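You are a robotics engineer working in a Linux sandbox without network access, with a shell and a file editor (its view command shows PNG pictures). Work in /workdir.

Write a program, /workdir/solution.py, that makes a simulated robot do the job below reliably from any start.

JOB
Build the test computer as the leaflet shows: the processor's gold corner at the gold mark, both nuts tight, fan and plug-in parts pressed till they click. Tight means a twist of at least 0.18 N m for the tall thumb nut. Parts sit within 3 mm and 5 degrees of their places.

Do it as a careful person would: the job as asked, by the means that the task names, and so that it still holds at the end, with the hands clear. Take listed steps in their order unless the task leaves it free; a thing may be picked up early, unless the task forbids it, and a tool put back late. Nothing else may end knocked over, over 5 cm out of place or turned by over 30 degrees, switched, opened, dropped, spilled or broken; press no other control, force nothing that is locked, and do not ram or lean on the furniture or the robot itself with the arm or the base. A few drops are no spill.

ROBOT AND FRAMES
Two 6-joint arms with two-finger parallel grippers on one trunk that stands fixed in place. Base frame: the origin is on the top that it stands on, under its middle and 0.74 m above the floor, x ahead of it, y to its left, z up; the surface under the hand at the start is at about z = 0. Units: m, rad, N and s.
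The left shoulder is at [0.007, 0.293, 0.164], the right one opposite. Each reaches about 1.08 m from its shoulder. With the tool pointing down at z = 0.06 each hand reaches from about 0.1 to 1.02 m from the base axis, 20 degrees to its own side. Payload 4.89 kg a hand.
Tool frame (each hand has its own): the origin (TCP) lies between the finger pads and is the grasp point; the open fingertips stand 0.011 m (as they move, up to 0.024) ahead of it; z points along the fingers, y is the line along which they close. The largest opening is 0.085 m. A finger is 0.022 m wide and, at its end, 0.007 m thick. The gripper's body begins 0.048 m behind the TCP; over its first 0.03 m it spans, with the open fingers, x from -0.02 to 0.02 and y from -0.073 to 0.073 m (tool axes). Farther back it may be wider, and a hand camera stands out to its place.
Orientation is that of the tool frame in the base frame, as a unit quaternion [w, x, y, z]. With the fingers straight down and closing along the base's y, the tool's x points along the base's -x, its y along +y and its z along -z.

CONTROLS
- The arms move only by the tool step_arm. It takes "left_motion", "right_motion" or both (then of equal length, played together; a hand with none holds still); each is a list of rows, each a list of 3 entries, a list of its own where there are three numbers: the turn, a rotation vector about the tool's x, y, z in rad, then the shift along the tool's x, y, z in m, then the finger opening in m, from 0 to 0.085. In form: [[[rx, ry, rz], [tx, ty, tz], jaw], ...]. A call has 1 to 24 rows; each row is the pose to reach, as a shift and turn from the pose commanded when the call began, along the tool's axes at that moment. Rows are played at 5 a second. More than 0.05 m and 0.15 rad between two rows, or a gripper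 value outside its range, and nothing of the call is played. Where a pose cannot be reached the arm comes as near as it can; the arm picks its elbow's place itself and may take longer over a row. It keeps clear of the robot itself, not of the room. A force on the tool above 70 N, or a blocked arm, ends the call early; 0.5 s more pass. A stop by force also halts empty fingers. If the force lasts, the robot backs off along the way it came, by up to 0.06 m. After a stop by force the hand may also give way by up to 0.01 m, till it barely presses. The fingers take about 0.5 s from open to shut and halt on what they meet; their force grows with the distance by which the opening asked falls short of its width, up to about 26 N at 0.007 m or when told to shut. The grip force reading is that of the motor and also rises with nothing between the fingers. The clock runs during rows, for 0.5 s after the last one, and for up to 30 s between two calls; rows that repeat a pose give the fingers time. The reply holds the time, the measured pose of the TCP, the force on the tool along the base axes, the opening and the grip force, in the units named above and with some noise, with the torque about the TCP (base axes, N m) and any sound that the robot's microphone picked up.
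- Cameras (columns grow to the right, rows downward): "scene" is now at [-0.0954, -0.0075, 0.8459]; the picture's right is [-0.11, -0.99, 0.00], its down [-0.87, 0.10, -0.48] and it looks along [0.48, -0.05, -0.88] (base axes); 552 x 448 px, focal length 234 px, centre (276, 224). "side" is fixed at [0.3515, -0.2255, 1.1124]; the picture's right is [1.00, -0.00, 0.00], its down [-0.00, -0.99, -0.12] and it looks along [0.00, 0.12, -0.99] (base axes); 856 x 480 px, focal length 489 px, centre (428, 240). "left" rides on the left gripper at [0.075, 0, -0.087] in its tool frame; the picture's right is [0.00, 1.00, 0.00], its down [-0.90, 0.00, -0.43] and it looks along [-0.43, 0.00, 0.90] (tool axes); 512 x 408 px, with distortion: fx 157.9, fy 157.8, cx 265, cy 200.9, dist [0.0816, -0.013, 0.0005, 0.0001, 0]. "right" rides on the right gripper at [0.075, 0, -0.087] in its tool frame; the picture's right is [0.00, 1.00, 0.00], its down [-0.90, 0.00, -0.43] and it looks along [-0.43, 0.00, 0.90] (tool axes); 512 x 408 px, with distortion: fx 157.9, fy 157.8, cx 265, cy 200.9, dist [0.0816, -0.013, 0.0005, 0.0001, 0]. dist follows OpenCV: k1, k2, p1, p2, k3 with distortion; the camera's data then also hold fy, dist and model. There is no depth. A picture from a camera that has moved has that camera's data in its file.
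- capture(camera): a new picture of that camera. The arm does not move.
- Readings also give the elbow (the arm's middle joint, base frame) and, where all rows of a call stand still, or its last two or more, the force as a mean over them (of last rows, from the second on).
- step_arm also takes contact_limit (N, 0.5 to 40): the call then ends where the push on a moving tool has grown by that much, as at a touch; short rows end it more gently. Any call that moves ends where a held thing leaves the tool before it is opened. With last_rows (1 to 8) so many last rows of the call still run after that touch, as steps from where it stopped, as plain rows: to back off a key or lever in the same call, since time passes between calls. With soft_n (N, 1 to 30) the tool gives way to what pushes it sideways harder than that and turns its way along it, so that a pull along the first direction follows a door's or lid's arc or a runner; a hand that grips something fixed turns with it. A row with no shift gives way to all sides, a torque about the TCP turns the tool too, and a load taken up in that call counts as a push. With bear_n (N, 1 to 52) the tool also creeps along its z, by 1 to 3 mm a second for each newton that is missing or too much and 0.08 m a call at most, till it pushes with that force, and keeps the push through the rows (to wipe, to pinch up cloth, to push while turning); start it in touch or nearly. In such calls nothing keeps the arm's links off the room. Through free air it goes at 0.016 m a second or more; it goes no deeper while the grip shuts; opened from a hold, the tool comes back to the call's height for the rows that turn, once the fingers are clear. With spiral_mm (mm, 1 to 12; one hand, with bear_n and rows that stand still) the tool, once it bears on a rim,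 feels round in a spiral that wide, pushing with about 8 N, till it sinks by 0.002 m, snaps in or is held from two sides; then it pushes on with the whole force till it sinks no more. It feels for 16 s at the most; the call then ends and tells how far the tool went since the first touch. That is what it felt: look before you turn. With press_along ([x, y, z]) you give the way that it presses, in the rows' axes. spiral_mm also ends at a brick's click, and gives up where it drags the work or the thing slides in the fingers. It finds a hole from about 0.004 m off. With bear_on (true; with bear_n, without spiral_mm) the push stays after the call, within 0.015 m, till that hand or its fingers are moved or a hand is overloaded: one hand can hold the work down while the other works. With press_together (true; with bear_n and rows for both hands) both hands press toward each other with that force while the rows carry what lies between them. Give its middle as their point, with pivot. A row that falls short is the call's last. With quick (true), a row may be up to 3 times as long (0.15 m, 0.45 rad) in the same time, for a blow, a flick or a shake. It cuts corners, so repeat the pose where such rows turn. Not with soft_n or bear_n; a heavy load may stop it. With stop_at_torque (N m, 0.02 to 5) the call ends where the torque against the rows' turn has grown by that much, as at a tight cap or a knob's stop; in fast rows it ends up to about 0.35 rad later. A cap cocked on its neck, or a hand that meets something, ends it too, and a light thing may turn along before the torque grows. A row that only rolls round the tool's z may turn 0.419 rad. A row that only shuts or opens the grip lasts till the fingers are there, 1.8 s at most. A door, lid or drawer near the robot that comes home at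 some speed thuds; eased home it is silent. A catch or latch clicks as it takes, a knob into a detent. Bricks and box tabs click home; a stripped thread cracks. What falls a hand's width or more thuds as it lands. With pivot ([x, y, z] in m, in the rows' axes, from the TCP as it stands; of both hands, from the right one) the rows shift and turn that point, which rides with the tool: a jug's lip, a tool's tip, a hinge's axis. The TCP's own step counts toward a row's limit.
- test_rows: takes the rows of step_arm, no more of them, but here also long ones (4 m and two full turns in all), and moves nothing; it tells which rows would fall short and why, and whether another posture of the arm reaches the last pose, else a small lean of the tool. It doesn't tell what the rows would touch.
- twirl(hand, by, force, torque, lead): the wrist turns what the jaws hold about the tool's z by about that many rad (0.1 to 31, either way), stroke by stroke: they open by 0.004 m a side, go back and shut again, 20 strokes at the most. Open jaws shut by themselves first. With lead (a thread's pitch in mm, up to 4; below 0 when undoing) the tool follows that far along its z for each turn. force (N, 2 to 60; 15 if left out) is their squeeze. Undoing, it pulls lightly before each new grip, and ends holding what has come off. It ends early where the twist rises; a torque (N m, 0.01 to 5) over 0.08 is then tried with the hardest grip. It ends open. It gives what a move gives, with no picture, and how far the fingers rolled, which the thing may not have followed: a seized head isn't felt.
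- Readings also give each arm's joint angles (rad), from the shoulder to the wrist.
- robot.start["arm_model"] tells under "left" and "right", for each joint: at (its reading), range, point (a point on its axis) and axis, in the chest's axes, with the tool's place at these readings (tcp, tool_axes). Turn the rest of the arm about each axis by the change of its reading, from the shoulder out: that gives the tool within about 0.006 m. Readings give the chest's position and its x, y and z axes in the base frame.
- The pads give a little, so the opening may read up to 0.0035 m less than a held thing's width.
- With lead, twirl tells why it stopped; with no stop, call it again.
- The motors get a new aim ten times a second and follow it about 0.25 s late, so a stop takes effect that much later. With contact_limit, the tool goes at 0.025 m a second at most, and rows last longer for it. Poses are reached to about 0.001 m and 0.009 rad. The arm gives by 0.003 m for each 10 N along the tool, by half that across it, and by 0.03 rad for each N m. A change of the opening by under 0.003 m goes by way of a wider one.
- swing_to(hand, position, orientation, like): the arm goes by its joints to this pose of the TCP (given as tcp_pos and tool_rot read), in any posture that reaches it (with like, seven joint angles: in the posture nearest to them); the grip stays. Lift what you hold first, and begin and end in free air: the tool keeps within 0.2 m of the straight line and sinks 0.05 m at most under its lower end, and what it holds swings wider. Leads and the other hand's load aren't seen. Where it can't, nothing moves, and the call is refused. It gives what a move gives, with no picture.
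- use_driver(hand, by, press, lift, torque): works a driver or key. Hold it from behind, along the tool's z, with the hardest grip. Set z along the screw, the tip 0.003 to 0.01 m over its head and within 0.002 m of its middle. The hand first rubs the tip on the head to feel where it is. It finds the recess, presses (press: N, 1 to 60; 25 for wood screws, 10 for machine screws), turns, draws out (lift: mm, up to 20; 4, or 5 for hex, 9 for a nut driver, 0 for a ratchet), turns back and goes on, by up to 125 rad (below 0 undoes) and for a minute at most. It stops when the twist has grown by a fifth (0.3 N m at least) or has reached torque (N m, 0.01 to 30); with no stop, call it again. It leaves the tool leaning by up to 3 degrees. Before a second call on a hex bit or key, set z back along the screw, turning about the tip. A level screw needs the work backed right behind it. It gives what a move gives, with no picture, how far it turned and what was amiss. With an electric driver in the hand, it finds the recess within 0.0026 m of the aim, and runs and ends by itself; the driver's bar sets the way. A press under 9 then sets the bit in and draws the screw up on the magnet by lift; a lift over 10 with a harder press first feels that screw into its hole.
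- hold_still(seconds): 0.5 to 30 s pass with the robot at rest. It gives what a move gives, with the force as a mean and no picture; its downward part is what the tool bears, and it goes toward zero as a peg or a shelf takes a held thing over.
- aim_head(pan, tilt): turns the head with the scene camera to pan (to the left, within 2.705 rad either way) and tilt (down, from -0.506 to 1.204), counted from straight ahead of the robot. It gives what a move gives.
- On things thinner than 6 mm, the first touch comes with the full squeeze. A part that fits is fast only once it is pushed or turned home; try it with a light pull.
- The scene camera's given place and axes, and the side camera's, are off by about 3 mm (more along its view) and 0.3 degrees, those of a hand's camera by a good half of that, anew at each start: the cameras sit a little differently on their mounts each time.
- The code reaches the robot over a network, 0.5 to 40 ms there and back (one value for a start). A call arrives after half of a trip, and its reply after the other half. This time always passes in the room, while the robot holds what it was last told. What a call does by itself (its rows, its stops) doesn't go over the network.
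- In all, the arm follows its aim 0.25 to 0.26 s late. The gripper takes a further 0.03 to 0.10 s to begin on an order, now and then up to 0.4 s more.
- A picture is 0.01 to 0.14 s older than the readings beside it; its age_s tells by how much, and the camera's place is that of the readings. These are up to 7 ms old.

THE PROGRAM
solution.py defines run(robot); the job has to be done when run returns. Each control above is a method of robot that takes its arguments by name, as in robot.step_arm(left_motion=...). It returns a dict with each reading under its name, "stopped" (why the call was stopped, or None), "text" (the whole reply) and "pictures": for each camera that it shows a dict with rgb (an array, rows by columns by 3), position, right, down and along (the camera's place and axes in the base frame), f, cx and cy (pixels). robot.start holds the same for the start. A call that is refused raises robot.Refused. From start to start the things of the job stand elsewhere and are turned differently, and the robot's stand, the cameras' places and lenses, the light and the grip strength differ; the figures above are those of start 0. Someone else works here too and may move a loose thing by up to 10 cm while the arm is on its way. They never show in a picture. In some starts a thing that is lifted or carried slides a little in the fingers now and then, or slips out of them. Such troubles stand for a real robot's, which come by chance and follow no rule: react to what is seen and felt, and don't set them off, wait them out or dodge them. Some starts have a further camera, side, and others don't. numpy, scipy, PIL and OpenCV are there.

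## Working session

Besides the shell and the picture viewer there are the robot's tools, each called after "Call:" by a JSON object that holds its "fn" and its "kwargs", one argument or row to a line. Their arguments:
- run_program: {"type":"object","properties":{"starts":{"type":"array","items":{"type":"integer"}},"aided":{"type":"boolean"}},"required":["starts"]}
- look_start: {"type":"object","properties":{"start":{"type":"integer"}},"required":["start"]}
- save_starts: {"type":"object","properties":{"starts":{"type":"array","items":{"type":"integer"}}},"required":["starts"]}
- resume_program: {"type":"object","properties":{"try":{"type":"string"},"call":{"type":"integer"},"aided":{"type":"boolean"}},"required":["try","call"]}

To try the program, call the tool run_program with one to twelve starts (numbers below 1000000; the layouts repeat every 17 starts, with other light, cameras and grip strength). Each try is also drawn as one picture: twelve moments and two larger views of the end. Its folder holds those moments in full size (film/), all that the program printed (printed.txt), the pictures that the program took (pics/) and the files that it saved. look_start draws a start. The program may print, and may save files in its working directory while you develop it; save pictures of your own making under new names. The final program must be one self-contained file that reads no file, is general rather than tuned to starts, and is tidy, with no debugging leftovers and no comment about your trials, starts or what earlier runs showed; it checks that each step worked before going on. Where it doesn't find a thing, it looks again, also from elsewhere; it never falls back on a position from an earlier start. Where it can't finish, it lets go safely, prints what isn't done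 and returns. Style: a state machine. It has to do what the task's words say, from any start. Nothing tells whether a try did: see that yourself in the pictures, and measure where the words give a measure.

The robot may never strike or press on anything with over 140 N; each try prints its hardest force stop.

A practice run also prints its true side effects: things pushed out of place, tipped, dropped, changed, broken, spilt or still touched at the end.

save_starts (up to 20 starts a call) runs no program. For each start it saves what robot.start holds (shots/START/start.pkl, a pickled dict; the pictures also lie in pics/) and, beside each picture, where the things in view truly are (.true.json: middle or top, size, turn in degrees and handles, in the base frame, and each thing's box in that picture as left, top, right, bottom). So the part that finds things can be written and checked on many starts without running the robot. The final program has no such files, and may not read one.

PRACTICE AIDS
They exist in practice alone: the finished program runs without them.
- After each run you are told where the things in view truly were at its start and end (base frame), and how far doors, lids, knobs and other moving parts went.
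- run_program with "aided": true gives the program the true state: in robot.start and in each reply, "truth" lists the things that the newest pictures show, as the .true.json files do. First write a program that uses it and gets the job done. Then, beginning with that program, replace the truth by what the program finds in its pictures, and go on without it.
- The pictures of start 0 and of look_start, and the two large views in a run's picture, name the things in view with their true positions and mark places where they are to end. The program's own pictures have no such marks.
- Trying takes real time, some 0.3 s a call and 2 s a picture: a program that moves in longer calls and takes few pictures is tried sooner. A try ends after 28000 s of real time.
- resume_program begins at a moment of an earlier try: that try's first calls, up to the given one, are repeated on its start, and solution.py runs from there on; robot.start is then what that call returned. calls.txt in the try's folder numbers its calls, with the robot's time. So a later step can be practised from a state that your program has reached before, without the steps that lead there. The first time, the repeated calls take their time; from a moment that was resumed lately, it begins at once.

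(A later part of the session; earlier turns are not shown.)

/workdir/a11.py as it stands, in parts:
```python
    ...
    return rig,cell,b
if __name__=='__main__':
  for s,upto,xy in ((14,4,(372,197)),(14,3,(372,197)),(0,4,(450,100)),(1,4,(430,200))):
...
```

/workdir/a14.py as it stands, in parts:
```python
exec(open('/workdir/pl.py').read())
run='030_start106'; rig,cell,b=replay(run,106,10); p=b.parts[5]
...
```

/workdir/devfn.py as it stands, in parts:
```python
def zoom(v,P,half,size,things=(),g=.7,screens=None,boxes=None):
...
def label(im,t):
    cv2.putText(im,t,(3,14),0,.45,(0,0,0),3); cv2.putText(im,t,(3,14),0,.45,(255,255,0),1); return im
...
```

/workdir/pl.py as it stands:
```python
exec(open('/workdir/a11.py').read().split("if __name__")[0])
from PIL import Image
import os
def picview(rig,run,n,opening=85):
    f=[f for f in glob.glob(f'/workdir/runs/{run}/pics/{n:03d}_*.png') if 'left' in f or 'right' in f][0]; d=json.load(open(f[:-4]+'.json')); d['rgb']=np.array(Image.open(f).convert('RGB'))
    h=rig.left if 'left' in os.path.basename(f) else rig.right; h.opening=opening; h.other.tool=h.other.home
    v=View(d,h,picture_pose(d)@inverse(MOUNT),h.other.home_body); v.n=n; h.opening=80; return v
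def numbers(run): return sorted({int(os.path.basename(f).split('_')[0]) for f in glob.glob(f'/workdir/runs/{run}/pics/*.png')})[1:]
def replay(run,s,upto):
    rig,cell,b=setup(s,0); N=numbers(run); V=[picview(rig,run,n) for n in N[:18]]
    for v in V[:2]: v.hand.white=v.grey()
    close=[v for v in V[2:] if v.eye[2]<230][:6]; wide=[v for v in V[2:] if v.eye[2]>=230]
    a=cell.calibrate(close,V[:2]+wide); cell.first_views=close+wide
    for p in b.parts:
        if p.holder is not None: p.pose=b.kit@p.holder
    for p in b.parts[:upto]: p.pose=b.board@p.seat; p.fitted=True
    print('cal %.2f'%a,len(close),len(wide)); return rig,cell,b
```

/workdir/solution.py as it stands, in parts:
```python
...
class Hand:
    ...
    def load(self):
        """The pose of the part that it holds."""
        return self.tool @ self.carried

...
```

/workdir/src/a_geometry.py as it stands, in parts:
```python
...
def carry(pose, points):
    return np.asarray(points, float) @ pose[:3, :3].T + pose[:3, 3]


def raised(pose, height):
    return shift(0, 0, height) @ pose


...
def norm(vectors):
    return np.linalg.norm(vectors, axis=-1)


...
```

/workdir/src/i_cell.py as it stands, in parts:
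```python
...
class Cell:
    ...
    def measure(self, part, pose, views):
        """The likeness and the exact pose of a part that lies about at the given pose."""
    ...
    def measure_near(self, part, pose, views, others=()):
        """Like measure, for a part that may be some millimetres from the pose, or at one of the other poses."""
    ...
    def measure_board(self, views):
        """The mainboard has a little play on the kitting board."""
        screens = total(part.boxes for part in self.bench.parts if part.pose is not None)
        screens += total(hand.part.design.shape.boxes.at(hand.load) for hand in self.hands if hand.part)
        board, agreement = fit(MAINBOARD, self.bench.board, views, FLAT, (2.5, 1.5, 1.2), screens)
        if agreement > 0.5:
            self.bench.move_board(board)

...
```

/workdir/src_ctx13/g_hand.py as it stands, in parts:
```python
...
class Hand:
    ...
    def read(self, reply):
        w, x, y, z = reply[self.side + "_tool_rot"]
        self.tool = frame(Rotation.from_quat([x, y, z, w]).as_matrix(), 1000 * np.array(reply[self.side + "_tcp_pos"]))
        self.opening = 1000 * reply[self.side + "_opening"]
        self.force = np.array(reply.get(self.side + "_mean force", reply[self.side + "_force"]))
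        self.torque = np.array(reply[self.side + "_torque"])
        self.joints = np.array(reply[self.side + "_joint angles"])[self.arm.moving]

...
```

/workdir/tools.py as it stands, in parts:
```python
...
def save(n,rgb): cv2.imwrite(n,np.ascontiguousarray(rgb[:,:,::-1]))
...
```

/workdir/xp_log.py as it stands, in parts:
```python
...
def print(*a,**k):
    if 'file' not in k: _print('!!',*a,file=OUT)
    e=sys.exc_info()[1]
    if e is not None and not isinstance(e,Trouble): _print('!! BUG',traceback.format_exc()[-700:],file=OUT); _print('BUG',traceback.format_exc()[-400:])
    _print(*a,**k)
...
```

View /workdir/v/a.png

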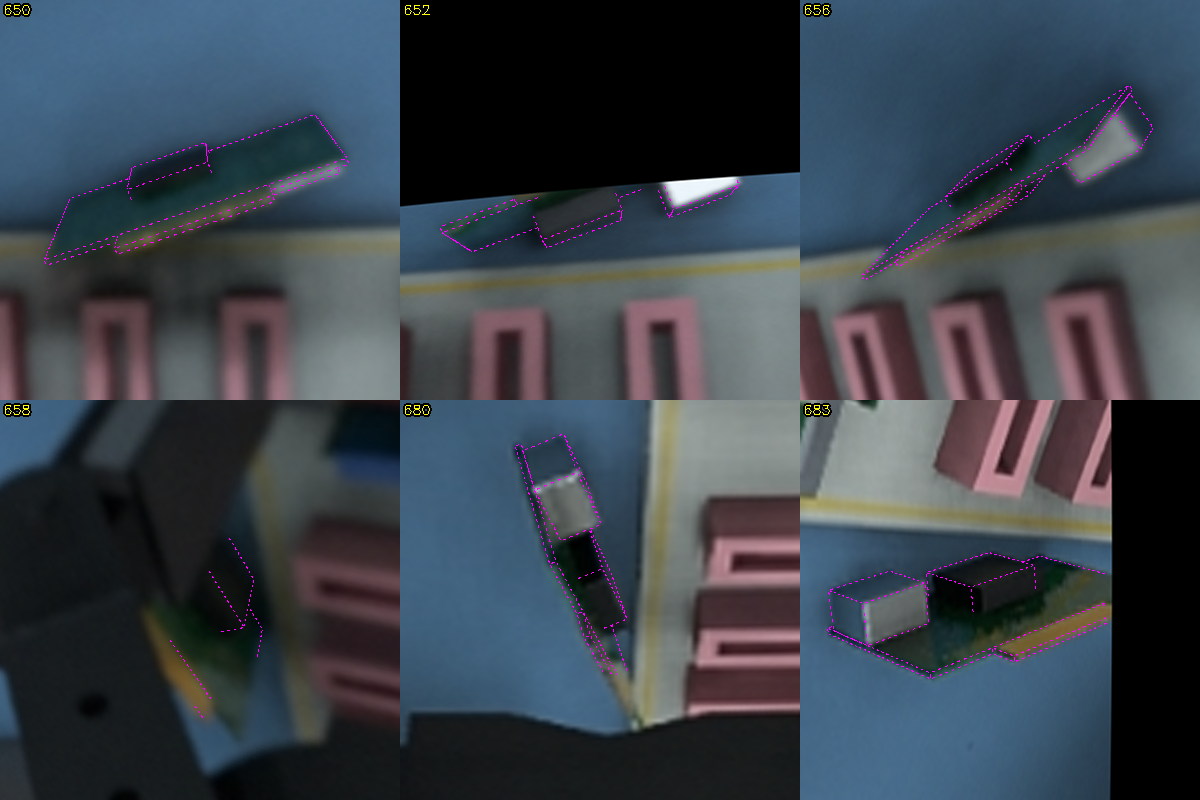

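```bash
cd /workdir && md5sum solution.py final_v2.py && head -5 dev.py
```

```text
0025b556eb4ab28536fd9746e2dfdac8  solution.py
0025b556eb4ab28536fd9746e2dfdac8  final_v2.py
import glob,pickle,json,time,sys
exec(''.join(open(f).read() for f in sorted(glob.glob('/workdir/src/[a-z]_*.py'))))
from tools import grid,gam,save,truth
np.set_printoptions(precision=2,suppress=True,linewidth=170)
class Fake: pass
```

Call:
{"fn": "run_program", "kwargs": {
  "starts": [100,101,124,121,133]
}}

```text
start 100: the program ran to its end; ended at 1431 s after 747 calls; force stops 0; side effects: none; picture: runs/031_start100/film.png
truly, at the start (base frame, m): salvaged processor middle [0.265, 0.205, 0.02], turned -90.0 degrees; copper block middle [0.265, 0.275, 0.022], turned -90.0 degrees; finned cooler middle [0.558, 0.297, 0.023], turned 137.0 degrees; backup battery middle [0.49, -0.255, 0.021], turned 69.0 degrees; tall thumb nut middle [0.443, 0.25, 0.027], turned -121.0 degrees; tall thumb nut middle [0.354, 0.323, 0.027], turned 153.0 degrees; cooling fan middle [0.319, 0.415, 0.013], turned -31.0 degrees; memory module middle [0.315, -0.214, 0.025], turned -90.0 degrees; memory module middle [0.315, -0.174, 0.025], turned -90.0 degrees; memory module middle [0.315, -0.254, 0.025], turned -90.0 degrees; memory module middle [0.315, -0.294, 0.025], turned -90.0 degrees; network card middle [0.412, -0.281, 0.019], turned 147.0 degrees; buzzer middle [0.448, 0.452, 0.009], turned -133.0 degrees; disk drive middle [0.45, 0.34, 0.058], turned -90.0 degrees; leaflet middle [0.651, -0.004, 0.133], turned -90.0 degrees; computer kitting board middle [0.375, 0.015, 0.016], turned -90.0 degrees
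truly, at the end (base frame, m): salvaged processor middle [0.364, 0.044, 0.028], turned -89.0 degrees; copper block middle [0.364, 0.044, 0.035], turned -90.0 degrees; finned cooler middle [0.364, 0.043, 0.057], turned 90.0 degrees; backup battery middle [0.491, -0.255, 0.021], turned 69.0 degrees; tall thumb nut middle [0.364, -0.003, 0.063], turned 127.0 degrees; tall thumb nut middle [0.364, 0.091, 0.063], turned 37.0 degrees; cooling fan middle [0.364, 0.043, 0.076], turned -90.0 degrees; memory module middle [0.331, -0.026, 0.038], turned -90.0 degrees; memory module middle [0.332, -0.052, 0.031], turned 90.0 degrees; memory module middle [0.315, -0.254, 0.025], turned -90.0 degrees; memory module middle [0.315, -0.294, 0.025], turned -90.0 degrees; network card middle [0.412, -0.281, 0.019], turned 147.0 degrees; buzzer middle [0.448, 0.452, 0.009], turned -133.0 degrees; disk drive middle [0.45, 0.34, 0.058], turned -90.0 degrees; computer test bed middle [0.329, 0.016, 0.031], turned -90.0 degrees; scrap tray middle [0.245, 0.695, 0.013], turned -92.0 degrees
memory module 2: the fingers did not close on it as they should
memory module 2: the fingers did not close on it as they should
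memory module 2: the fingers did not close on it as they should
memory module 2: the fingers did not close on it as they should
memory module 2: the fingers did not close on it as they should
memory module 2: the fingers did not close on it as they should
memory module 2: it is no longer as it was
memory module 2: it is no longer as it was
memory module 2: the fingers did not close on it as they should
memory module 2: the fingers did not close on it as they should
memory module 2: the fingers did not close on it as they should
memory module 2: the fingers did not close on it as they should
Not done: memory module 2, memory module 3, memory module 4, network card, buzzer, battery, disk drive

start 101: the program ran to its end; ended at 1636 s after 1011 calls; force stops 0; side effects: none; picture: runs/031_start101/film.png
truly, at the start (base frame, m): salvaged processor middle [0.265, 0.105, 0.02], turned -90.0 degrees; copper block middle [0.265, 0.175, 0.022], turned -90.0 degrees; finned cooler middle [0.201, 0.309, 0.019], turned -108.0 degrees; backup battery middle [0.47, -0.482, 0.016], turned 117.0 degrees; tall thumb nut middle [0.481, 0.05, 0.027], turned 162.0 degrees; tall thumb nut middle [0.379, 0.163, 0.027], turned -134.0 degrees; cooling fan middle [0.352, 0.23, 0.024], turned -147.0 degrees; memory module middle [0.315, -0.314, 0.025], turned -90.0 degrees; memory module middle [0.315, -0.274, 0.025], turned -90.0 degrees; memory module middle [0.315, -0.354, 0.025], turned -90.0 degrees; memory module middle [0.315, -0.394, 0.025], turned -90.0 degrees; network card middle [0.457, -0.372, 0.016], turned 22.0 degrees; buzzer middle [0.537, 0.105, 0.008], turned 94.0 degrees; disk drive middle [0.45, 0.24, 0.058], turned -90.0 degrees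; leaflet middle [0.668, -0.049, 0.133], turned -93.0 degrees; computer kitting board middle [0.375, -0.085, 0.016], turned -90.0 degrees
truly, at the end (base frame, m): salvaged processor middle [0.365, -0.056, 0.028], turned -90.0 degrees; copper block middle [0.366, -0.056, 0.035], turned -90.0 degrees; finned cooler middle [0.366, -0.056, 0.057], turned -89.0 degrees; backup battery middle [0.26, -0.049, 0.031], turned -90.0 degrees; tall thumb nut middle [0.365, -0.009, 0.063], turned 74.0 degrees; tall thumb nut middle [0.366, -0.103, 0.063], turned 142.0 degrees; cooling fan middle [0.366, -0.056, 0.076], turned 90.0 degrees; memory module middle [0.333, -0.142, 0.039], turned -90.0 degrees; memory module middle [0.333, -0.162, 0.039], turned -90.0 degrees; memory module middle [0.333, -0.181, 0.039], turned -90.0 degrees; memory module middle [0.333, -0.203, 0.039], turned -90.0 degrees; network card middle [0.296, -0.039, 0.049], turned -90.0 degrees; buzzer middle [0.27, -0.117, 0.033], turned -90.0 degrees; disk drive middle [0.358, 0.033, 0.07], turned -90.0 degrees; scrap tray middle [0.245, 0.595, 0.013], turned -92.0 degrees; red thumb nut middle [0.375, 0.672, 0.083], turned -90.0 degrees
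The test computer is built.

start 124: the program ran to its end; ended at 1957 s after 1074 calls; force stops 0; side effects: none; picture: runs/031_start124/film.png
truly, at the start (base frame, m): salvaged processor middle [0.165, 0.155, 0.02], turned -90.0 degrees; copper block middle [0.165, 0.225, 0.022], turned -90.0 degrees; finned cooler middle [0.362, 0.37, 0.024], turned -94.0 degrees; backup battery middle [0.468, -0.322, 0.011], turned 146.0 degrees; tall thumb nut middle [0.401, 0.084, 0.027], turned 164.0 degrees; tall thumb nut middle [0.436, 0.269, 0.019], turned -92.0 degrees; cooling fan middle [0.266, 0.337, 0.02], turned 162.0 degrees; memory module middle [0.215, -0.264, 0.025], turned -90.0 degrees; memory module middle [0.215, -0.224, 0.025], turned -90.0 degrees; memory module middle [0.215, -0.304, 0.025], turned -90.0 degrees; memory module middle [0.215, -0.344, 0.025], turned -90.0 degrees; network card middle [0.305, -0.446, 0.008], turned -97.0 degrees; buzzer middle [0.187, 0.32, 0.017], turned -109.0 degrees; disk drive middle [0.35, 0.29, 0.058], turned -90.0 degrees; leaflet middle [0.549, -0.037, 0.133], turned -88.0 degrees; computer kitting board middle [0.275, -0.035, 0.016], turned -90.0 degrees
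truly, at the end (base frame, m): salvaged processor middle [0.264, -0.007, 0.028], turned -90.0 degrees; copper block middle [0.265, -0.006, 0.035], turned -90.0 degrees; finned cooler middle [0.265, -0.007, 0.057], turned 90.0 degrees; backup battery middle [0.159, 0.0, 0.031], turned -90.0 degrees; tall thumb nut middle [0.265, -0.053, 0.063], turned 76.0 degrees; tall thumb nut middle [0.265, 0.041, 0.063], turned 168.0 degrees; cooling fan middle [0.265, -0.007, 0.076], turned 90.0 degrees; memory module middle [0.232, -0.093, 0.039], turned -90.0 degrees; memory module middle [0.232, -0.112, 0.039], turned -90.0 degrees; memory module middle [0.232, -0.132, 0.039], turned -90.0 degrees; memory module middle [0.232, -0.153, 0.04], turned -90.0 degrees; network card middle [0.195, 0.011, 0.049], turned -90.0 degrees; buzzer middle [0.169, -0.068, 0.033], turned -90.0 degrees; disk drive middle [0.257, 0.083, 0.07], turned -90.0 degrees; red thumb nut middle [0.275, 0.722, 0.083], turned -90.0 degrees; computer kitting board middle [0.275, -0.035, 0.016], turned -90.0 degrees
cooler: the left hand was stopped on its way
memory module 4: it has slipped in the fingers, or out of them
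buzzer: it has slipped in the fingers, or out of them
buzzer: it has moved too far in the fingers to be passed on
buzzer: it does not go in
The test computer is built.

start 121: the program ran to its end; ended at 1421 s after 767 calls; force stops 0; side effects: none; picture: runs/031_start121/film.png
truly, at the start (base frame, m): salvaged processor middle [0.165, 0.105, 0.02], turned -90.0 degrees; copper block middle [0.165, 0.175, 0.022], turned -90.0 degrees; finned cooler middle [0.24, 0.14, 0.037], turned -90.0 degrees; backup battery middle [0.369, -0.217, 0.019], turned 96.0 degrees; tall thumb nut middle [0.343, 0.115, 0.027], turned 103.0 degrees; tall thumb nut middle [0.315, 0.165, 0.027], turned 90.0 degrees; cooling fan middle [0.189, 0.269, 0.022], turned 55.0 degrees; memory module middle [0.215, -0.314, 0.025], turned -90.0 degrees; memory module middle [0.215, -0.274, 0.025], turned -90.0 degrees; memory module middle [0.215, -0.354, 0.025], turned -90.0 degrees; memory module middle [0.215, -0.394, 0.025], turned -90.0 degrees; network card middle [0.387, -0.394, 0.014], turned 95.0 degrees; buzzer middle [0.086, -0.033, 0.009], turned 40.0 degrees; disk drive middle [0.35, 0.24, 0.058], turned -90.0 degrees; leaflet middle [0.577, -0.083, 0.133], turned -90.0 degrees; computer kitting board middle [0.275, -0.085, 0.016], turned -90.0 degrees
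truly, at the end (base frame, m): salvaged processor middle [0.265, -0.057, 0.028], turned -90.0 degrees; copper block middle [0.265, -0.057, 0.035], turned -90.0 degrees; finned cooler middle [0.265, -0.056, 0.057], turned -90.0 degrees; backup battery middle [0.159, -0.05, 0.031], turned 90.0 degrees; tall thumb nut middle [0.265, -0.009, 0.063], turned 18.0 degrees; tall thumb nut middle [0.265, -0.103, 0.063], turned -9.0 degrees; cooling fan middle [0.265, -0.056, 0.076], turned 0.0 degrees; memory module middle [0.232, -0.142, 0.039], turned -90.0 degrees; memory module middle [0.232, -0.163, 0.039], turned -90.0 degrees; memory module middle [0.232, -0.182, 0.039], turned -90.0 degrees; memory module middle [0.232, -0.203, 0.039], turned -90.0 degrees; network card middle [0.195, -0.04, 0.048], turned -90.0 degrees; buzzer middle [0.169, -0.118, 0.033], turned 90.0 degrees; disk drive middle [0.258, 0.033, 0.07], turned -90.0 degrees; red thumb nut middle [0.275, 0.672, 0.083], turned -90.0 degrees; computer kitting board middle [0.275, -0.085, 0.016], turned -90.0 degrees
network card: it is no longer as it was
The test computer is built.

start 133: the program ran to its end; ended at 1268 s after 695 calls; force stops 0; side effects: none; picture: runs/031_start133/film.png
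truly, at the start (base frame, m): salvaged processor middle [0.165, 0.155, 0.02], turned -90.0 degrees; copper block middle [0.165, 0.225, 0.022], turned -90.0 degrees; finned cooler middle [0.447, 0.285, 0.023], turned 97.0 degrees; backup battery middle [0.401, -0.326, 0.02], turned 78.0 degrees; tall thumb nut middle [0.388, 0.113, 0.027], turned 118.0 degrees; tall thumb nut middle [0.328, 0.241, 0.027], turned 5.0 degrees; cooling fan middle [0.231, 0.271, 0.022], turned -24.0 degrees; memory module middle [0.215, -0.264, 0.025], turned -90.0 degrees; memory module middle [0.215, -0.224, 0.025], turned -90.0 degrees; memory module middle [0.215, -0.304, 0.025], turned -90.0 degrees; memory module middle [0.215, -0.344, 0.025], turned -90.0 degrees; network card middle [0.395, 0.051, 0.014], turned -1.0 degrees; buzzer middle [0.192, 0.328, 0.017], turned 39.0 degrees; disk drive middle [0.35, 0.29, 0.058], turned -90.0 degrees; leaflet middle [0.574, -0.014, 0.133], turned -92.0 degrees; computer kitting board middle [0.275, -0.035, 0.016], turned -90.0 degrees
truly, at the end (base frame, m): salvaged processor middle [0.264, -0.006, 0.028], turned -91.0 degrees; copper block middle [0.264, -0.006, 0.035], turned -90.0 degrees; finned cooler middle [0.264, -0.006, 0.057], turned 90.0 degrees; backup battery middle [0.159, 0.001, 0.031], turned 90.0 degrees; tall thumb nut middle [0.264, 0.041, 0.063], turned 25.0 degrees; tall thumb nut middle [0.264, -0.053, 0.063], turned -159.0 degrees; cooling fan middle [0.264, -0.006, 0.076], turned -90.0 degrees; memory module middle [0.231, -0.092, 0.039], turned -90.0 degrees; memory module middle [0.231, -0.112, 0.039], turned -90.0 degrees; memory module middle [0.231, -0.133, 0.039], turned -90.0 degrees; memory module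 middle [0.231, -0.153, 0.039], turned -90.0 degrees; network card middle [0.195, 0.011, 0.049], turned -90.0 degrees; buzzer middle [0.168, -0.067, 0.033], turned -90.0 degrees; disk drive middle [0.257, 0.083, 0.07], turned -90.0 degrees; red thumb nut middle [0.275, 0.722, 0.083], turned -90.0 degrees; computer kitting board middle [0.275, -0.035, 0.016], turned -90.0 degrees
buzzer: it is no longer as it was
The test computer is built.
```

```bash
cd /workdir && md5sum solution.py final_v2.py && python3 - <<'E'
import glob,json,os
import numpy as np
fs=sorted(glob.glob('runs/031_start100/pics/*.json'))
fs=[f for f in fs if 'true' not in f]
for f in fs[45:100]:
    d=json.load(open(f)); print(os.path.basename(f)[:-5],np.round(np.array(d['position'])*1000),np.round(d['along'],1),end=' | ')
E
```

```text
0025b556eb4ab28536fd9746e2dfdac8  solution.py
0025b556eb4ab28536fd9746e2dfdac8  final_v2.py
156_left [566. 361. 177.] [ 0.4 -0.2 -0.9] | 158_left [517. 345. 168.] [ 0.2 -0.3 -0.9] | 171_left [366. 116. 184.] [ 0.  -0.4 -0.9] | 172_right [426. -65. 126.] [ 0.1  0.9 -0.4] | 181_left [364. 117. 197.] [ 0.  -0.4 -0.9] | 182_right [426. -65. 126.] [ 0.1  0.9 -0.4] | 187_left [413. 348. 181.] [ 0.  -0.4 -0.9] | 189_left [293. 345. 180.] [ 0.  -0.4 -0.9] | 191_left [278. 313. 192.] [ 0.4  0.  -0.9] | 202_left [364. 161. 206.] [-0.  -0.4 -0.9] | 203_right [393. -31. 127.] [ 0.3  0.9 -0.4] | 249_left [411. 146. 230.] [-0.3 -0.3 -0.9] | 251_left [304. 113. 214.] [ 0.  -0.4 -0.9] | 253_left [426. 114. 214.] [-0.  -0.4 -0.9] | 256_left [383. 274. 180.] [ 0.  -0.4 -0.9] | 259_left [502. 274. 178.] [ 0.  -0.4 -0.9] | 261_left [368. 250. 188.] [ 0.4 -0.  -0.9] | 274_left [364.  69. 208.] [ 0.  -0.4 -0.9] | 275_right [ 332. -124.  125.] [ 0.7  0.6 -0.4] | 324_left [411.  53. 230.] [-0.3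 -0.3 -0.9] | 326_left [269. 374. 156.] [ 0.4 -0.2 -0.9] | 328_left [328. 479. 156.] [ 0.4 -0.2 -0.9] | 330_left [306. 448. 180.] [ 0.1 -0.2 -1. ] | 342_left [365.  74. 226.] [-0.  -0.1 -1. ] | 343_right [427. -65. 148.] [ 0.1  0.9 -0.4] | 352_left [365.  59. 246.] [-0.  -0.1 -1. ] | 353_right [427. -65. 148.] [ 0.1  0.9 -0.4] | 356_right [ 290. -156.  174.] [ 0.4  0.  -0.9] | 358_right [ 290. -276.  174.] [ 0.4  0.  -0.9] | 360_right [ 242. -216.  182.] [ 0.4  0.  -0.9] | 372_right [257. -44. 175.] [ 0.4  0.  -0.9] | 373_left [362.  64. 125.] [-0.7 -0.5 -0.5] | 385_right [254. -44. 194.] [ 0.4  0.  -0.9] | 386_left [361.  64. 125.] [-0.7 -0.5 -0.5] | 392_right [ 290. -116.  175.] [ 0.4  0.  -0.9] | 394_right [ 288. -235.  176.] [ 0.4  0.  -0.9] | 396_right [ 239. -174.  194.] [ 0.4 -0.  -0.9] | 406_right [256. -66. 184.] [ 0.4  0.  -0.9] | 407_left [398.  51. 141.] [ 0.1 -0.9 -0.5] | 418_right [254. -66. 163.] [ 0.4  0.  -0.9] | 419_left [398.  52. 140.] [ 0.1 -0.9 -0.5] | 425_right [254. -69. 214.] [ 0.4  0.  -0.9] | 426_left [398.  52. 140.] [ 0.1 -0.9 -0.5] | 430_right [ 347. -124.  187.] [ 0.4  0.  -0.9] | 432_right [347.  -3. 188.] [ 0.4 -0.  -0.9] | 434_right [292. -77. 185.] [ 0.4 -0.  -0.9] | 442_right [ 348. -140.  168.] [ 0.4  0.  -0.9] | 444_right [348. -19. 168.] [ 0.4 -0.  -0.9] | 447_right [ 260. -116.  184.] [ 0.4  0.2 -0.9] | 456_right [346. -76. 167.] [ 0.4  0.  -0.9] | 458_right [344.  43. 168.] [ 0.4 -0.  -0.9] | 460_right [244. -41. 170.] [ 0.4  0.2 -0.9] | 462_right [ 305. -145.  172.] [ 0.4  0.2 -0.9] | 464_right [ 411. -110.  186.] [-0.4  0.2 -0.9] | 473_right [356. -47. 171.] [-0.4  0.  -0.9] | 
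```

View /workdir/runs/031_start100/film.png

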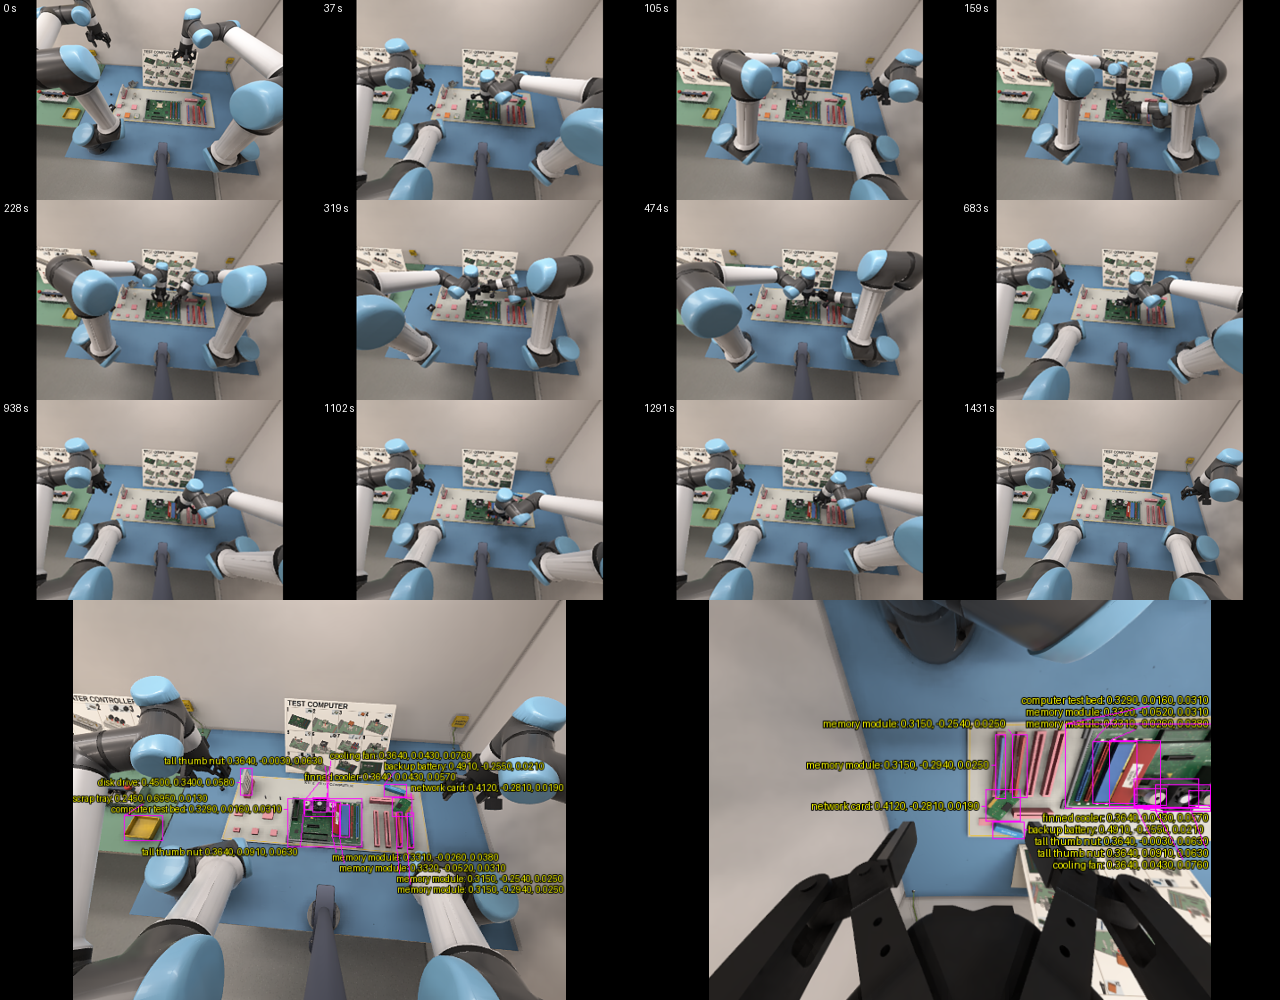

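```bash
cd /workdir && cat > a15.py <<'E'
exec(open('/workdir/pl.py').read())
run='031_start100'; rig,cell,b=replay(run,100,7); p=b.parts[7]
seat=b.board@p.seat; print(carry(seat,p.design.middle))
ims=[]
for n in (406,407,418,419,425,426,430,432,434,442,444,447):
    v=picview(rig,run,n); ims.append(label(zoom(v,carry(seat,p.design.middle),75,380,[(p.design.shape,seat)] if n<430 else [],1),str(n)))
save('v/a.png',np.vstack([np.hstack(ims[:4]),np.hstack(ims[4:8]),np.hstack(ims[8:])]))
for ns in ((406,407),(418,419),(425,426),(430,432)):
    W=[picview(rig,run,n) for n in ns]
    T0=raised(seat,24) if ns[0]==406 else seat
    m,T=cell.measure_near(p,T0,W)
    print(ns,'%.2f'%m,carry(T,p.design.middle)-carry(seat,p.design.middle),'z',T[:3,2],'x',T[:3,0])
E
export OMP_NUM_THREADS=1 OPENBLAS_NUM_THREADS=1; timeout 200 python3 a15.py; awk 'NR>=385 && NR<=430' runs/031_start100/calls.txt | tr '\n' ';'
```

```text
cal 0.72 6 10
[332.31 -64.25  38.4 ]
(406, 407) 0.39 [-0.58 -0.73 22.89] z [0. 0. 1.] x [ 1.  0. -0.]
(418, 419) 0.59 [-1.06  1.    3.89] z [-0.01  0.01  1.  ] x [1.   0.   0.01]
(425, 426) 0.06 [-0.66  0.24  0.97] z [-0. -0.  1.] x [1. 0. 0.]
(430, 432) 0.26 [-5.09  6.11 -2.67] z [-0.04  0.03  1.  ] x [ 1.   -0.02  0.04]
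385 732.2 s step_arm;386 733.4 s step_arm;387 733.4 s capture;388 734.6 s step_arm;389 734.6 s capture;390 742.0 s step_arm;391 742.0 s capture;392 743.9 s step_arm;393 745.2 s step_arm;394 746.9 s step_arm;395 748.0 s step_arm;396 750.1 s step_arm;397 751.6 s step_arm;398 752.5 s step_arm;399 752.5 s capture;400 753.7 s step_arm;401 753.7 s capture;402 759.3 s step_arm;403 759.3 s capture;404 760.9 s step_arm;405 762.6 s step_arm;406 764.0 s step_arm;407 765.0 s step_arm;408 766.1 s step_arm;409 767.2 s step_arm;410 768.7 s step_arm;411 769.7 s step_arm;412 769.7 s capture;413 770.9 s step_arm;414 770.9 s capture;415 777.3 s step_arm;416 777.3 s capture;417 778.4 s step_arm;418 778.4 s capture;419 791.3 s step_arm;420 791.3 s capture;421 793.2 s step_arm;422 794.5 s step_arm;423 796.3 s step_arm;424 797.4 s step_arm;425 798.5 s step_arm;426 800.0 s step_arm;427 801.7 s step_arm;428 801.7 s capture;429 802.8 s step_arm;430 802.8 s capture;
```

View /workdir/v/a.png

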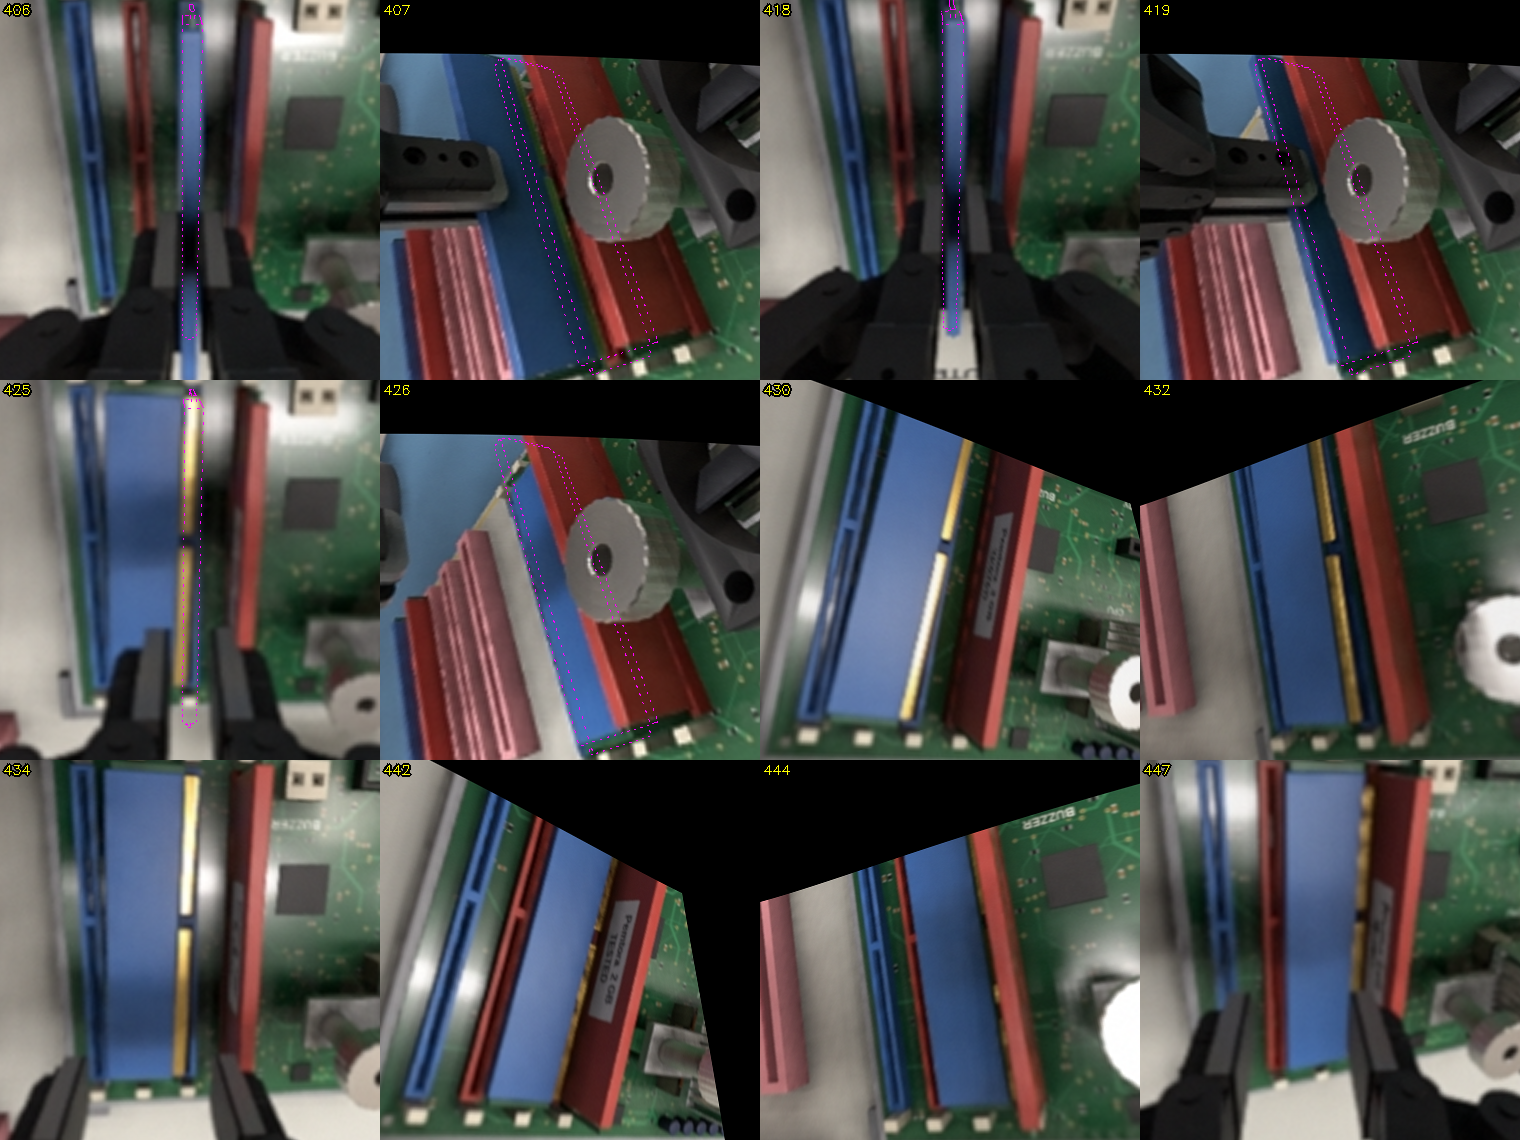

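```bash
cd /workdir && cat > a16.py <<'E'
exec(open('/workdir/pl.py').read())
from multiprocessing import Pool
def one(run):
    s=int(run.split('start')[1]); out=[]
    try: rig,cell,b=replay(run,s,6)
    except Exception as e: return f'{run} {e}'
    fs={int(os.path.basename(f).split('_')[0]):f for f in glob.glob(f'/workdir/runs/{run}/pics/*.json') if 'true' not in f and ('left' in f or 'right' in f)}
    N=sorted(fs)[1:]; P={n:np.array(json.load(open(fs[n]))['position'])*1000 for n in N}
    pairs=[n for n in N if n+1 in P and ('left' in fs[n].split('/')[-1])!=('left' in fs[n+1].split('/')[-1])]
    groups=[]
    for n in pairs:
        if groups and norm(P[n+1]-P[groups[-1][-1]+1])<3: groups[-1].append(n)
        else: groups.append([n])
    for g in groups:
        if len(g)<3: continue
        v=picview(rig,run,g[0]); tcp=v.tool[:3,3]
        p=min(b.parts[5:12],key=lambda p:norm((carry(b.board@p.seat,p.design.middle)-tcp)[:2]))
        if 'memory' not in p.name: out.append(f'{run} {p.name} {g} tcpz {[round(picview(rig,run,n).tool[2,3]) for n in g]}'); continue
        k=b.parts.index(p)
        for q in b.parts[6:]: q.pose=b.board@q.seat if b.parts.index(q)<k else None
        seat=b.board@p.seat; txt=[]
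        for n in g:
            W=[picview(rig,run,n),picview(rig,run,n+1)]; cell.measure_board(W); seat=b.board@p.seat
            c=[cell.measure(p,raised(seat,h),W) for h in ((0,2,4,6) if W[0].tool[2,3]<tcp[2]-8 or n==g[-1] else (22,25))]
            m,T=max(c,key=lambda x:x[0]); d=carry(T,p.design.foot).mean(0)-carry(seat,p.design.foot).mean(0)
            txt.append(f'{n}: tcp {W[0].tool[2,3]:.1f} m {m:.2f} d {d.round(1)}')
        out.append(f'{run} {p.name} '+' | '.join(txt))
    return '\n'.join(out)
runs=[os.path.basename(r) for r in sorted(glob.glob('/workdir/runs/02[89]_*')+glob.glob('/workdir/runs/03[01]_*')) if os.path.isdir(r+'/pics')]
if __name__=='__main__':
    with Pool(os.cpu_count()) as pool:
        for r in pool.imap_unordered(one,runs):
            if r: print(r,flush=True)
E
nproc; export OMP_NUM_THREADS=1 OPENBLAS_NUM_THREADS=1; timeout 200 python3 a16.py | grep -v "^cal"; grep -n "def bear" -A22 src/g_hand.py; grep -n "def ease" -A12 src/g_hand.py; grep -n "def draw" -A14 src/g_hand.py; grep -n "def let_go" -A14 src/g_hand.py; grep -n "MEMORY_ROWS" -B1 -A3 src/d_models.py
```

```text
2
028_start102 memory module 3 606: tcp 96.0 m 0.77 d [-0.2 -0.9 22.8] | 617: tcp 76.7 m 0.75 d [0.3 0.6 3.4] | 620: tcp 95.3 m 0.84 d [-0.4  0.8 22.1] | 633: tcp 75.8 m 0.77 d [ 0.3 -0.4  2.6] | 639: tcp 126.2 m 0.96 d [ 0.1 -0.8  6.1]
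028_start103 memory module 2 395: tcp 98.6 m 0.67 d [ 2.8 -0.3 24.7] | 408: tcp 78.1 m 0.56 d [-1.5 -0.7  5. ] | 411: tcp 94.2 m 0.64 d [-3.3  0.1 20.8] | 427: tcp 124.0 m 0.70 d [1.7 0.1 0.6]
028_start103 memory module 3 450: tcp 100.3 m 0.69 d [-0.8  1.4 21.9] | 460: tcp 84.3 m 0.62 d [0.9 1.6 5.7] | 464: tcp 101.9 m 0.68 d [ 0.1  0.8 23.9] | 477: tcp 82.8 m 0.63 d [-0.7  0.4  4.8] | 481: tcp 99.6 m 0.64 d [-2.   0.9 22.1] | 497: tcp 81.0 m 0.66 d [-0.1  0.7  3.6] | 500: tcp 99.4 m 0.72 d [-0.6 -2.8 21.7] | 518: tcp 127.2 m 0.89 d [-0.2  0.8  0.5]
028_start103 memory module 4 537: tcp 100.5 m 0.34 d [-1.1  2.9 22.3] | 549: tcp 82.1 m 0.43 d [0.6 0.6 4.7] | 552: tcp 99.7 m 0.35 d [ 0.   0.6 22.1] | 571: tcp 80.7 m 0.48 d [0.8 1.  4.8] | 574: tcp 97.8 m 0.46 d [-0.5  1.2 22.1] | 586: tcp 79.5 m 0.41 d [0.7 1.7 3.6] | 589: tcp 98.1 m 0.37 d [ 0.4 -0.8 22.8] | 609: tcp 124.8 m 0.65 d [-0.4 -0.3  0.6]
028_start105 memory module 4 500: tcp 97.5 m 0.64 d [-0.3 -2.3 23.9] | 514: tcp 77.3 m 0.73 d [0.3 0.7 3.8] | 517: tcp 94.5 m 0.74 d [-1.8  1.6 20.7] | 530: tcp 126.1 m 0.96 d [ 0.3 -1.   1. ]
028_start110 memory module 4 530: tcp 99.7 m 0.39 d [ 0.1  0.1 25.6] | 549: tcp 77.9 m 0.58 d [ 0.3 -0.3  3.7] | 552: tcp 95.1 m 0.34 d [-0.7  1.1 20.9] | 565: tcp 124.5 m 0.68 d [ 0.  -1.9  0.4]
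028_start110 buzzer [839, 850, 869] tcpz [85, 83, 62]
029_start112 memory module 4 530: tcp 100.2 m 0.59 d [-0.3 -2.7 23.7] | 540: tcp 79.4 m 0.45 d [ 0.1 -0.1  4.1] | 543: tcp 97.3 m 0.67 d [-0.4  1.  21.5] | 556: tcp 78.6 m 0.52 d [0.3 0.1 3.8] | 559: tcp 96.5 m 0.73 d [-0.3  2.6 21.4] | 573: tcp 77.5 m 0.45 d [ 0.3 -1.7  4. ] | 576: tcp 96.3 m 0.63 d [-1.   1.2 22.5] | 594: tcp 124.0 m 0.70 d [0.4 0.5 0.3]
029_start114 memory module 2 365: tcp 98.1 m 0.56 d [-0.8 -0.9 22.8] | 385: tcp 80.2 m 0.55 d [-1.9 -1.1  5.1] | 388: tcp 97.0 m 0.46 d [-0.5 -1.7 22. ] | 403: tcp 126.9 m 0.73 d [ 1.5 -0.6  0.9]
029_start114 memory module 3 419: tcp 98.7 m 0.56 d [ 0.3  3.4 23.1] | 432: tcp 80.3 m 0.65 d [-0.2 -0.1  4.6] | 435: tcp 97.7 m 0.64 d [-2.   1.5 21.3] | 451: tcp 80.7 m 0.65 d [-0.1 -2.1  4.8] | 455: tcp 99.7 m 0.67 d [-0.9  0.3 23.6] | 471: tcp 80.0 m 0.73 d [ 0.4 -0.4  4.4] | 474: tcp 98.6 m 0.65 d [-0.3  0.9 22.5] | 485: tcp 80.6 m 0.64 d [-1.  -1.2  4.7] | 488: tcp 97.4 m 0.66 d [-2.5 -1.4 21.5] | 503: tcp 80.2 m 0.62 d [0.7 0.  4.7] | 506: tcp 97.7 m 0.66 d [-1.  -0.2 22.1] | 516: tcp 80.3 m 0.66 d [-1.3 -2.3  4.7] | 526: tcp 98.5 m 0.65 d [ 1.3  0.8 23.1] | 536: tcp 80.0 m 0.58 d [-0.6  0.5  4.6] | 539: tcp 96.8 m 0.60 d [-1.6 -0.  21.5] | 550: tcp 80.1 m 0.54 d [-0.9 -2.3  4.7] | 553: tcp 96.8 m 0.60 d [-1.2  0.1 21.9] | 569: tcp 79.6 m 0.63 d [0.5 1.8 4.2] | 572: tcp 97.2 m 0.66 d [-2.1  0.6 21.4] | 591: tcp 74.7 m 0.59 d [ 0.9 -1.1 -0.3] | 600: tcp 123.3 m 0.28 d [ 1.1  1.4 -3.8]
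030_start106 memory module 2 455: tcp 98.5 m 0.67 d [ 2.9 -1.  23. ] | 477: tcp 78.7 m 0.65 d [ 0.1 -1.1  3.1] | 485: tcp 130.7 m 0.74 d [ 0.3 -0.3  4.4]
030_start106 memory module 3 557: tcp 100.0 m 0.76 d [-0.1  0.1 25.3] | 574: tcp 77.5 m 0.73 d [0.  0.5 3.7] | 577: tcp 95.3 m 0.60 d [ 0.7  1.4 21. ] | 594: tcp 125.2 m 0.97 d [-0.2  0.3  0.4]
030_start108 memory module 3 482: tcp 99.5 m 0.73 d [ 0.6 -2.5 23.8] | 500: tcp 79.1 m 0.69 d [ 0.2 -0.3  3.6] | 503: tcp 97.3 m 0.85 d [-0.1  1.7 21.6] | 515: tcp 127.8 m 0.98 d [ 0.1 -0.5  0.7]
030_start109 memory module 3 430: tcp 97.9 m 0.75 d [ 0.9 -1.4 23.9] | 443: tcp 77.5 m 0.76 d [0.  0.6 3.4] | 450: tcp 128.0 m 0.75 d [0.1 1.7 4. ]
030_start113 memory module 4 546: tcp 99.4 m 0.59 d [-0.2 -2.8 22.1] | 559: tcp 80.9 m 0.55 d [0.2 0.2 3.7] | 562: tcp 99.6 m 0.56 d [-0.4 -0.9 22.6] | 577: tcp 127.3 m 0.77 d [-0.1 -0.5  0.4]
031_start100 fan [73, 83, 92, 101, 114] tcpz [69, 70, 70, 71, 82]
031_start100 memory module 2 406: tcp 96.5 m 0.39 d [ 0.7 -0.9 22.9] | 418: tcp 77.2 m 0.60 d [0.6 0.2 3.9] | 425: tcp 127.5 m 0.05 d [ 0.8 -0.3  1. ]
031_start101 memory module 1 554: tcp 86.4 m 0.52 d [ 0.9 -3.2 22.5] | 596: tcp 67.1 m 0.56 d [-0.3  0.4  3.6] | 599: tcp 85.6 m 0.48 d [-0.6  1.4 22. ] | 614: tcp 107.2 m 0.77 d [-0.4  0.2 -0.2]
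031_start121 memory module 3 397: tcp 100.8 m 0.61 d [-0.7  3.5 23.9] | 411: tcp 81.4 m 0.64 d [-0.  -0.4  4.5] | 414: tcp 100.4 m 0.68 d [-0.6 -1.3 23.5] | 431: tcp 81.2 m 0.61 d [-0.   0.8  4.3] | 434: tcp 99.3 m 0.75 d [-1.4  1.2 22.3] | 455: tcp 125.6 m 0.93 d [ 0.3 -0.6  5. ]
031_start124 memory module 4 479: tcp 101.1 m 0.41 d [ 1.   0.5 22.6] | 490: tcp 81.2 m 0.48 d [0.4 1.  4.1] | 494: tcp 100.3 m 0.51 d [-1.2  0.2 21.9] | 514: tcp 126.4 m 0.78 d [ 0.2 -0.1  1.3]
031_start124 buzzer [680, 690, 693] tcpz [86, 63, 81]
031_start124 buzzer [833, 843, 855] tcpz [86, 84, 67]
031_start124 buzzer [885, 895, 898] tcpz [83, 61, 75]
207:    def bear(self, force, sways=(0, 0, 0), **options):
208-        """Press straight down with a force, which stays after the call; sway sideways by so much, row by row."""
209-        along = unit(np.cross(self.aim[:3, 1], Z))
210-        rows = self.rows([shift(*sway * along) @ self.aim for sway in sways])
211-        reply = self.rig.call("step_arm", **{self.side + "_motion": rows}, bear_n=force, press_along=(-self.aim[2, :3]).tolist(), **options)
212-        if reply["stopped"]:
213-            self.aim = self.tool
214-        else:
215-            line = self.tool if options else self.aim
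216-            self.aim = raised(line, self.tool[2, 3] - line[2, 3] - reply[self.side + "_force"][2] / STIFFNESS)
217-
218-    def draw(self, goal, axes):
219-        """Creep along some of the base's axes till the tool is level with a pose, however much the arm gives."""
220-        for _ in range(4):
221-            rest = (goal - self.tool)[:3, 3] * axes
222-            if norm(rest) < 0.4 or self.move(shift(*rest) @ self.aim, 1.5, wait=1, contact_limit=5):
223-                break
224-
225-    def ease(self):
226-        """Take the push off."""
227-        if self.tool[2, 3] - self.aim[2, 3] > 0.7:
228-            self.lift(self.tool[2, 3] - self.aim[2, 3] - 0.4, 3)
229-
225:    def ease(self):
226-        """Take the push off."""
227-        if self.tool[2, 3] - self.aim[2, 3] > 0.7:
228-            self.lift(self.tool[2, 3] - self.aim[2, 3] - 0.4, 3)
229-
230-    def set_jaw(self, opening):
231-        self.jaw = float(np.clip(opening, 0, WIDE))
232-        self.play([self.aim] * 2)
233-
234-    def take(self, part, grip, pose):
235-        """Note that the fingers have shut on a part at a pose; they draw it to their middle."""
236-        slip = untwist(inverse(self.tool) @ pose @ grip.pose) * (1, 0, 1, 0, 1, 0)
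237-        self.part, self.grip, self.carried = part, grip, twist(slip) @ inverse(grip.pose)
218:    def draw(self, goal, axes):
219-        """Creep along some of the base's axes till the tool is level with a pose, however much the arm gives."""
220-        for _ in range(4):
221-            rest = (goal - self.tool)[:3, 3] * axes
222-            if norm(rest) < 0.4 or self.move(shift(*rest) @ self.aim, 1.5, wait=1, contact_limit=5):
223-                break
224-
225-    def ease(self):
226-        """Take the push off."""
227-        if self.tool[2, 3] - self.aim[2, 3] > 0.7:
228-            self.lift(self.tool[2, 3] - self.aim[2, 3] - 0.4, 3)
229-
230-    def set_jaw(self, opening):
231-        self.jaw = float(np.clip(opening, 0, WIDE))
232-        self.play([self.aim] * 2)
242:    def let_go(self, opening, distance=45):
243-        self.set_jaw(opening)
244-        self.part = None
245-        self.advance(-distance)
246-
247-    def look(self):
248-        picture = self.rig.robot.capture(camera=self.side)["pictures"][self.side]
249-        # The picture's own pose is the steadier reading, but has a constant offset from the tool's.
250-        stated = picture_pose(picture) @ inverse(MOUNT)
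251-        self.camera_biases.append(difference(self.tool, stated))
252-        tool = nudged(stated, np.median(self.camera_biases, 0))
253-        arms = self.other.arm.links(self.other.joints) + self.arm.links(self.joints)[:4]
254-        if self.other.part:  # links that are well behind the other hand's load don't hide it
255-            eye = carry(tool, self.mount[:3, 3])
256-            arms = arms.near(eye, norm(self.other.load[:3, 3] - eye) + 60)
7-CORNERS = list(itertools.product((-1, 1), repeat=2))
8:MEMORY_ROWS = (-58, -78, -98, -118)
9-STUDS = ((35, 75), (35, -19))
10-
11-
--
22-    shape = Shape(step=3.0, face_step=10.0).box((-85, 85), (-125, 125), (18, 20), GREEN, weight=0.3)
23:    for row, colour in zip(MEMORY_ROWS, (RED, BLUE, RED, BLUE)):
24-        socket(shape, 2, row, (132, 8.15), (128.6, 3.8), 27, colour)
25-        for end in (-67.8, 71.8):
26-            shape.box(around(end, 4.4), around(row, 5.9), (20, 33.7))
```

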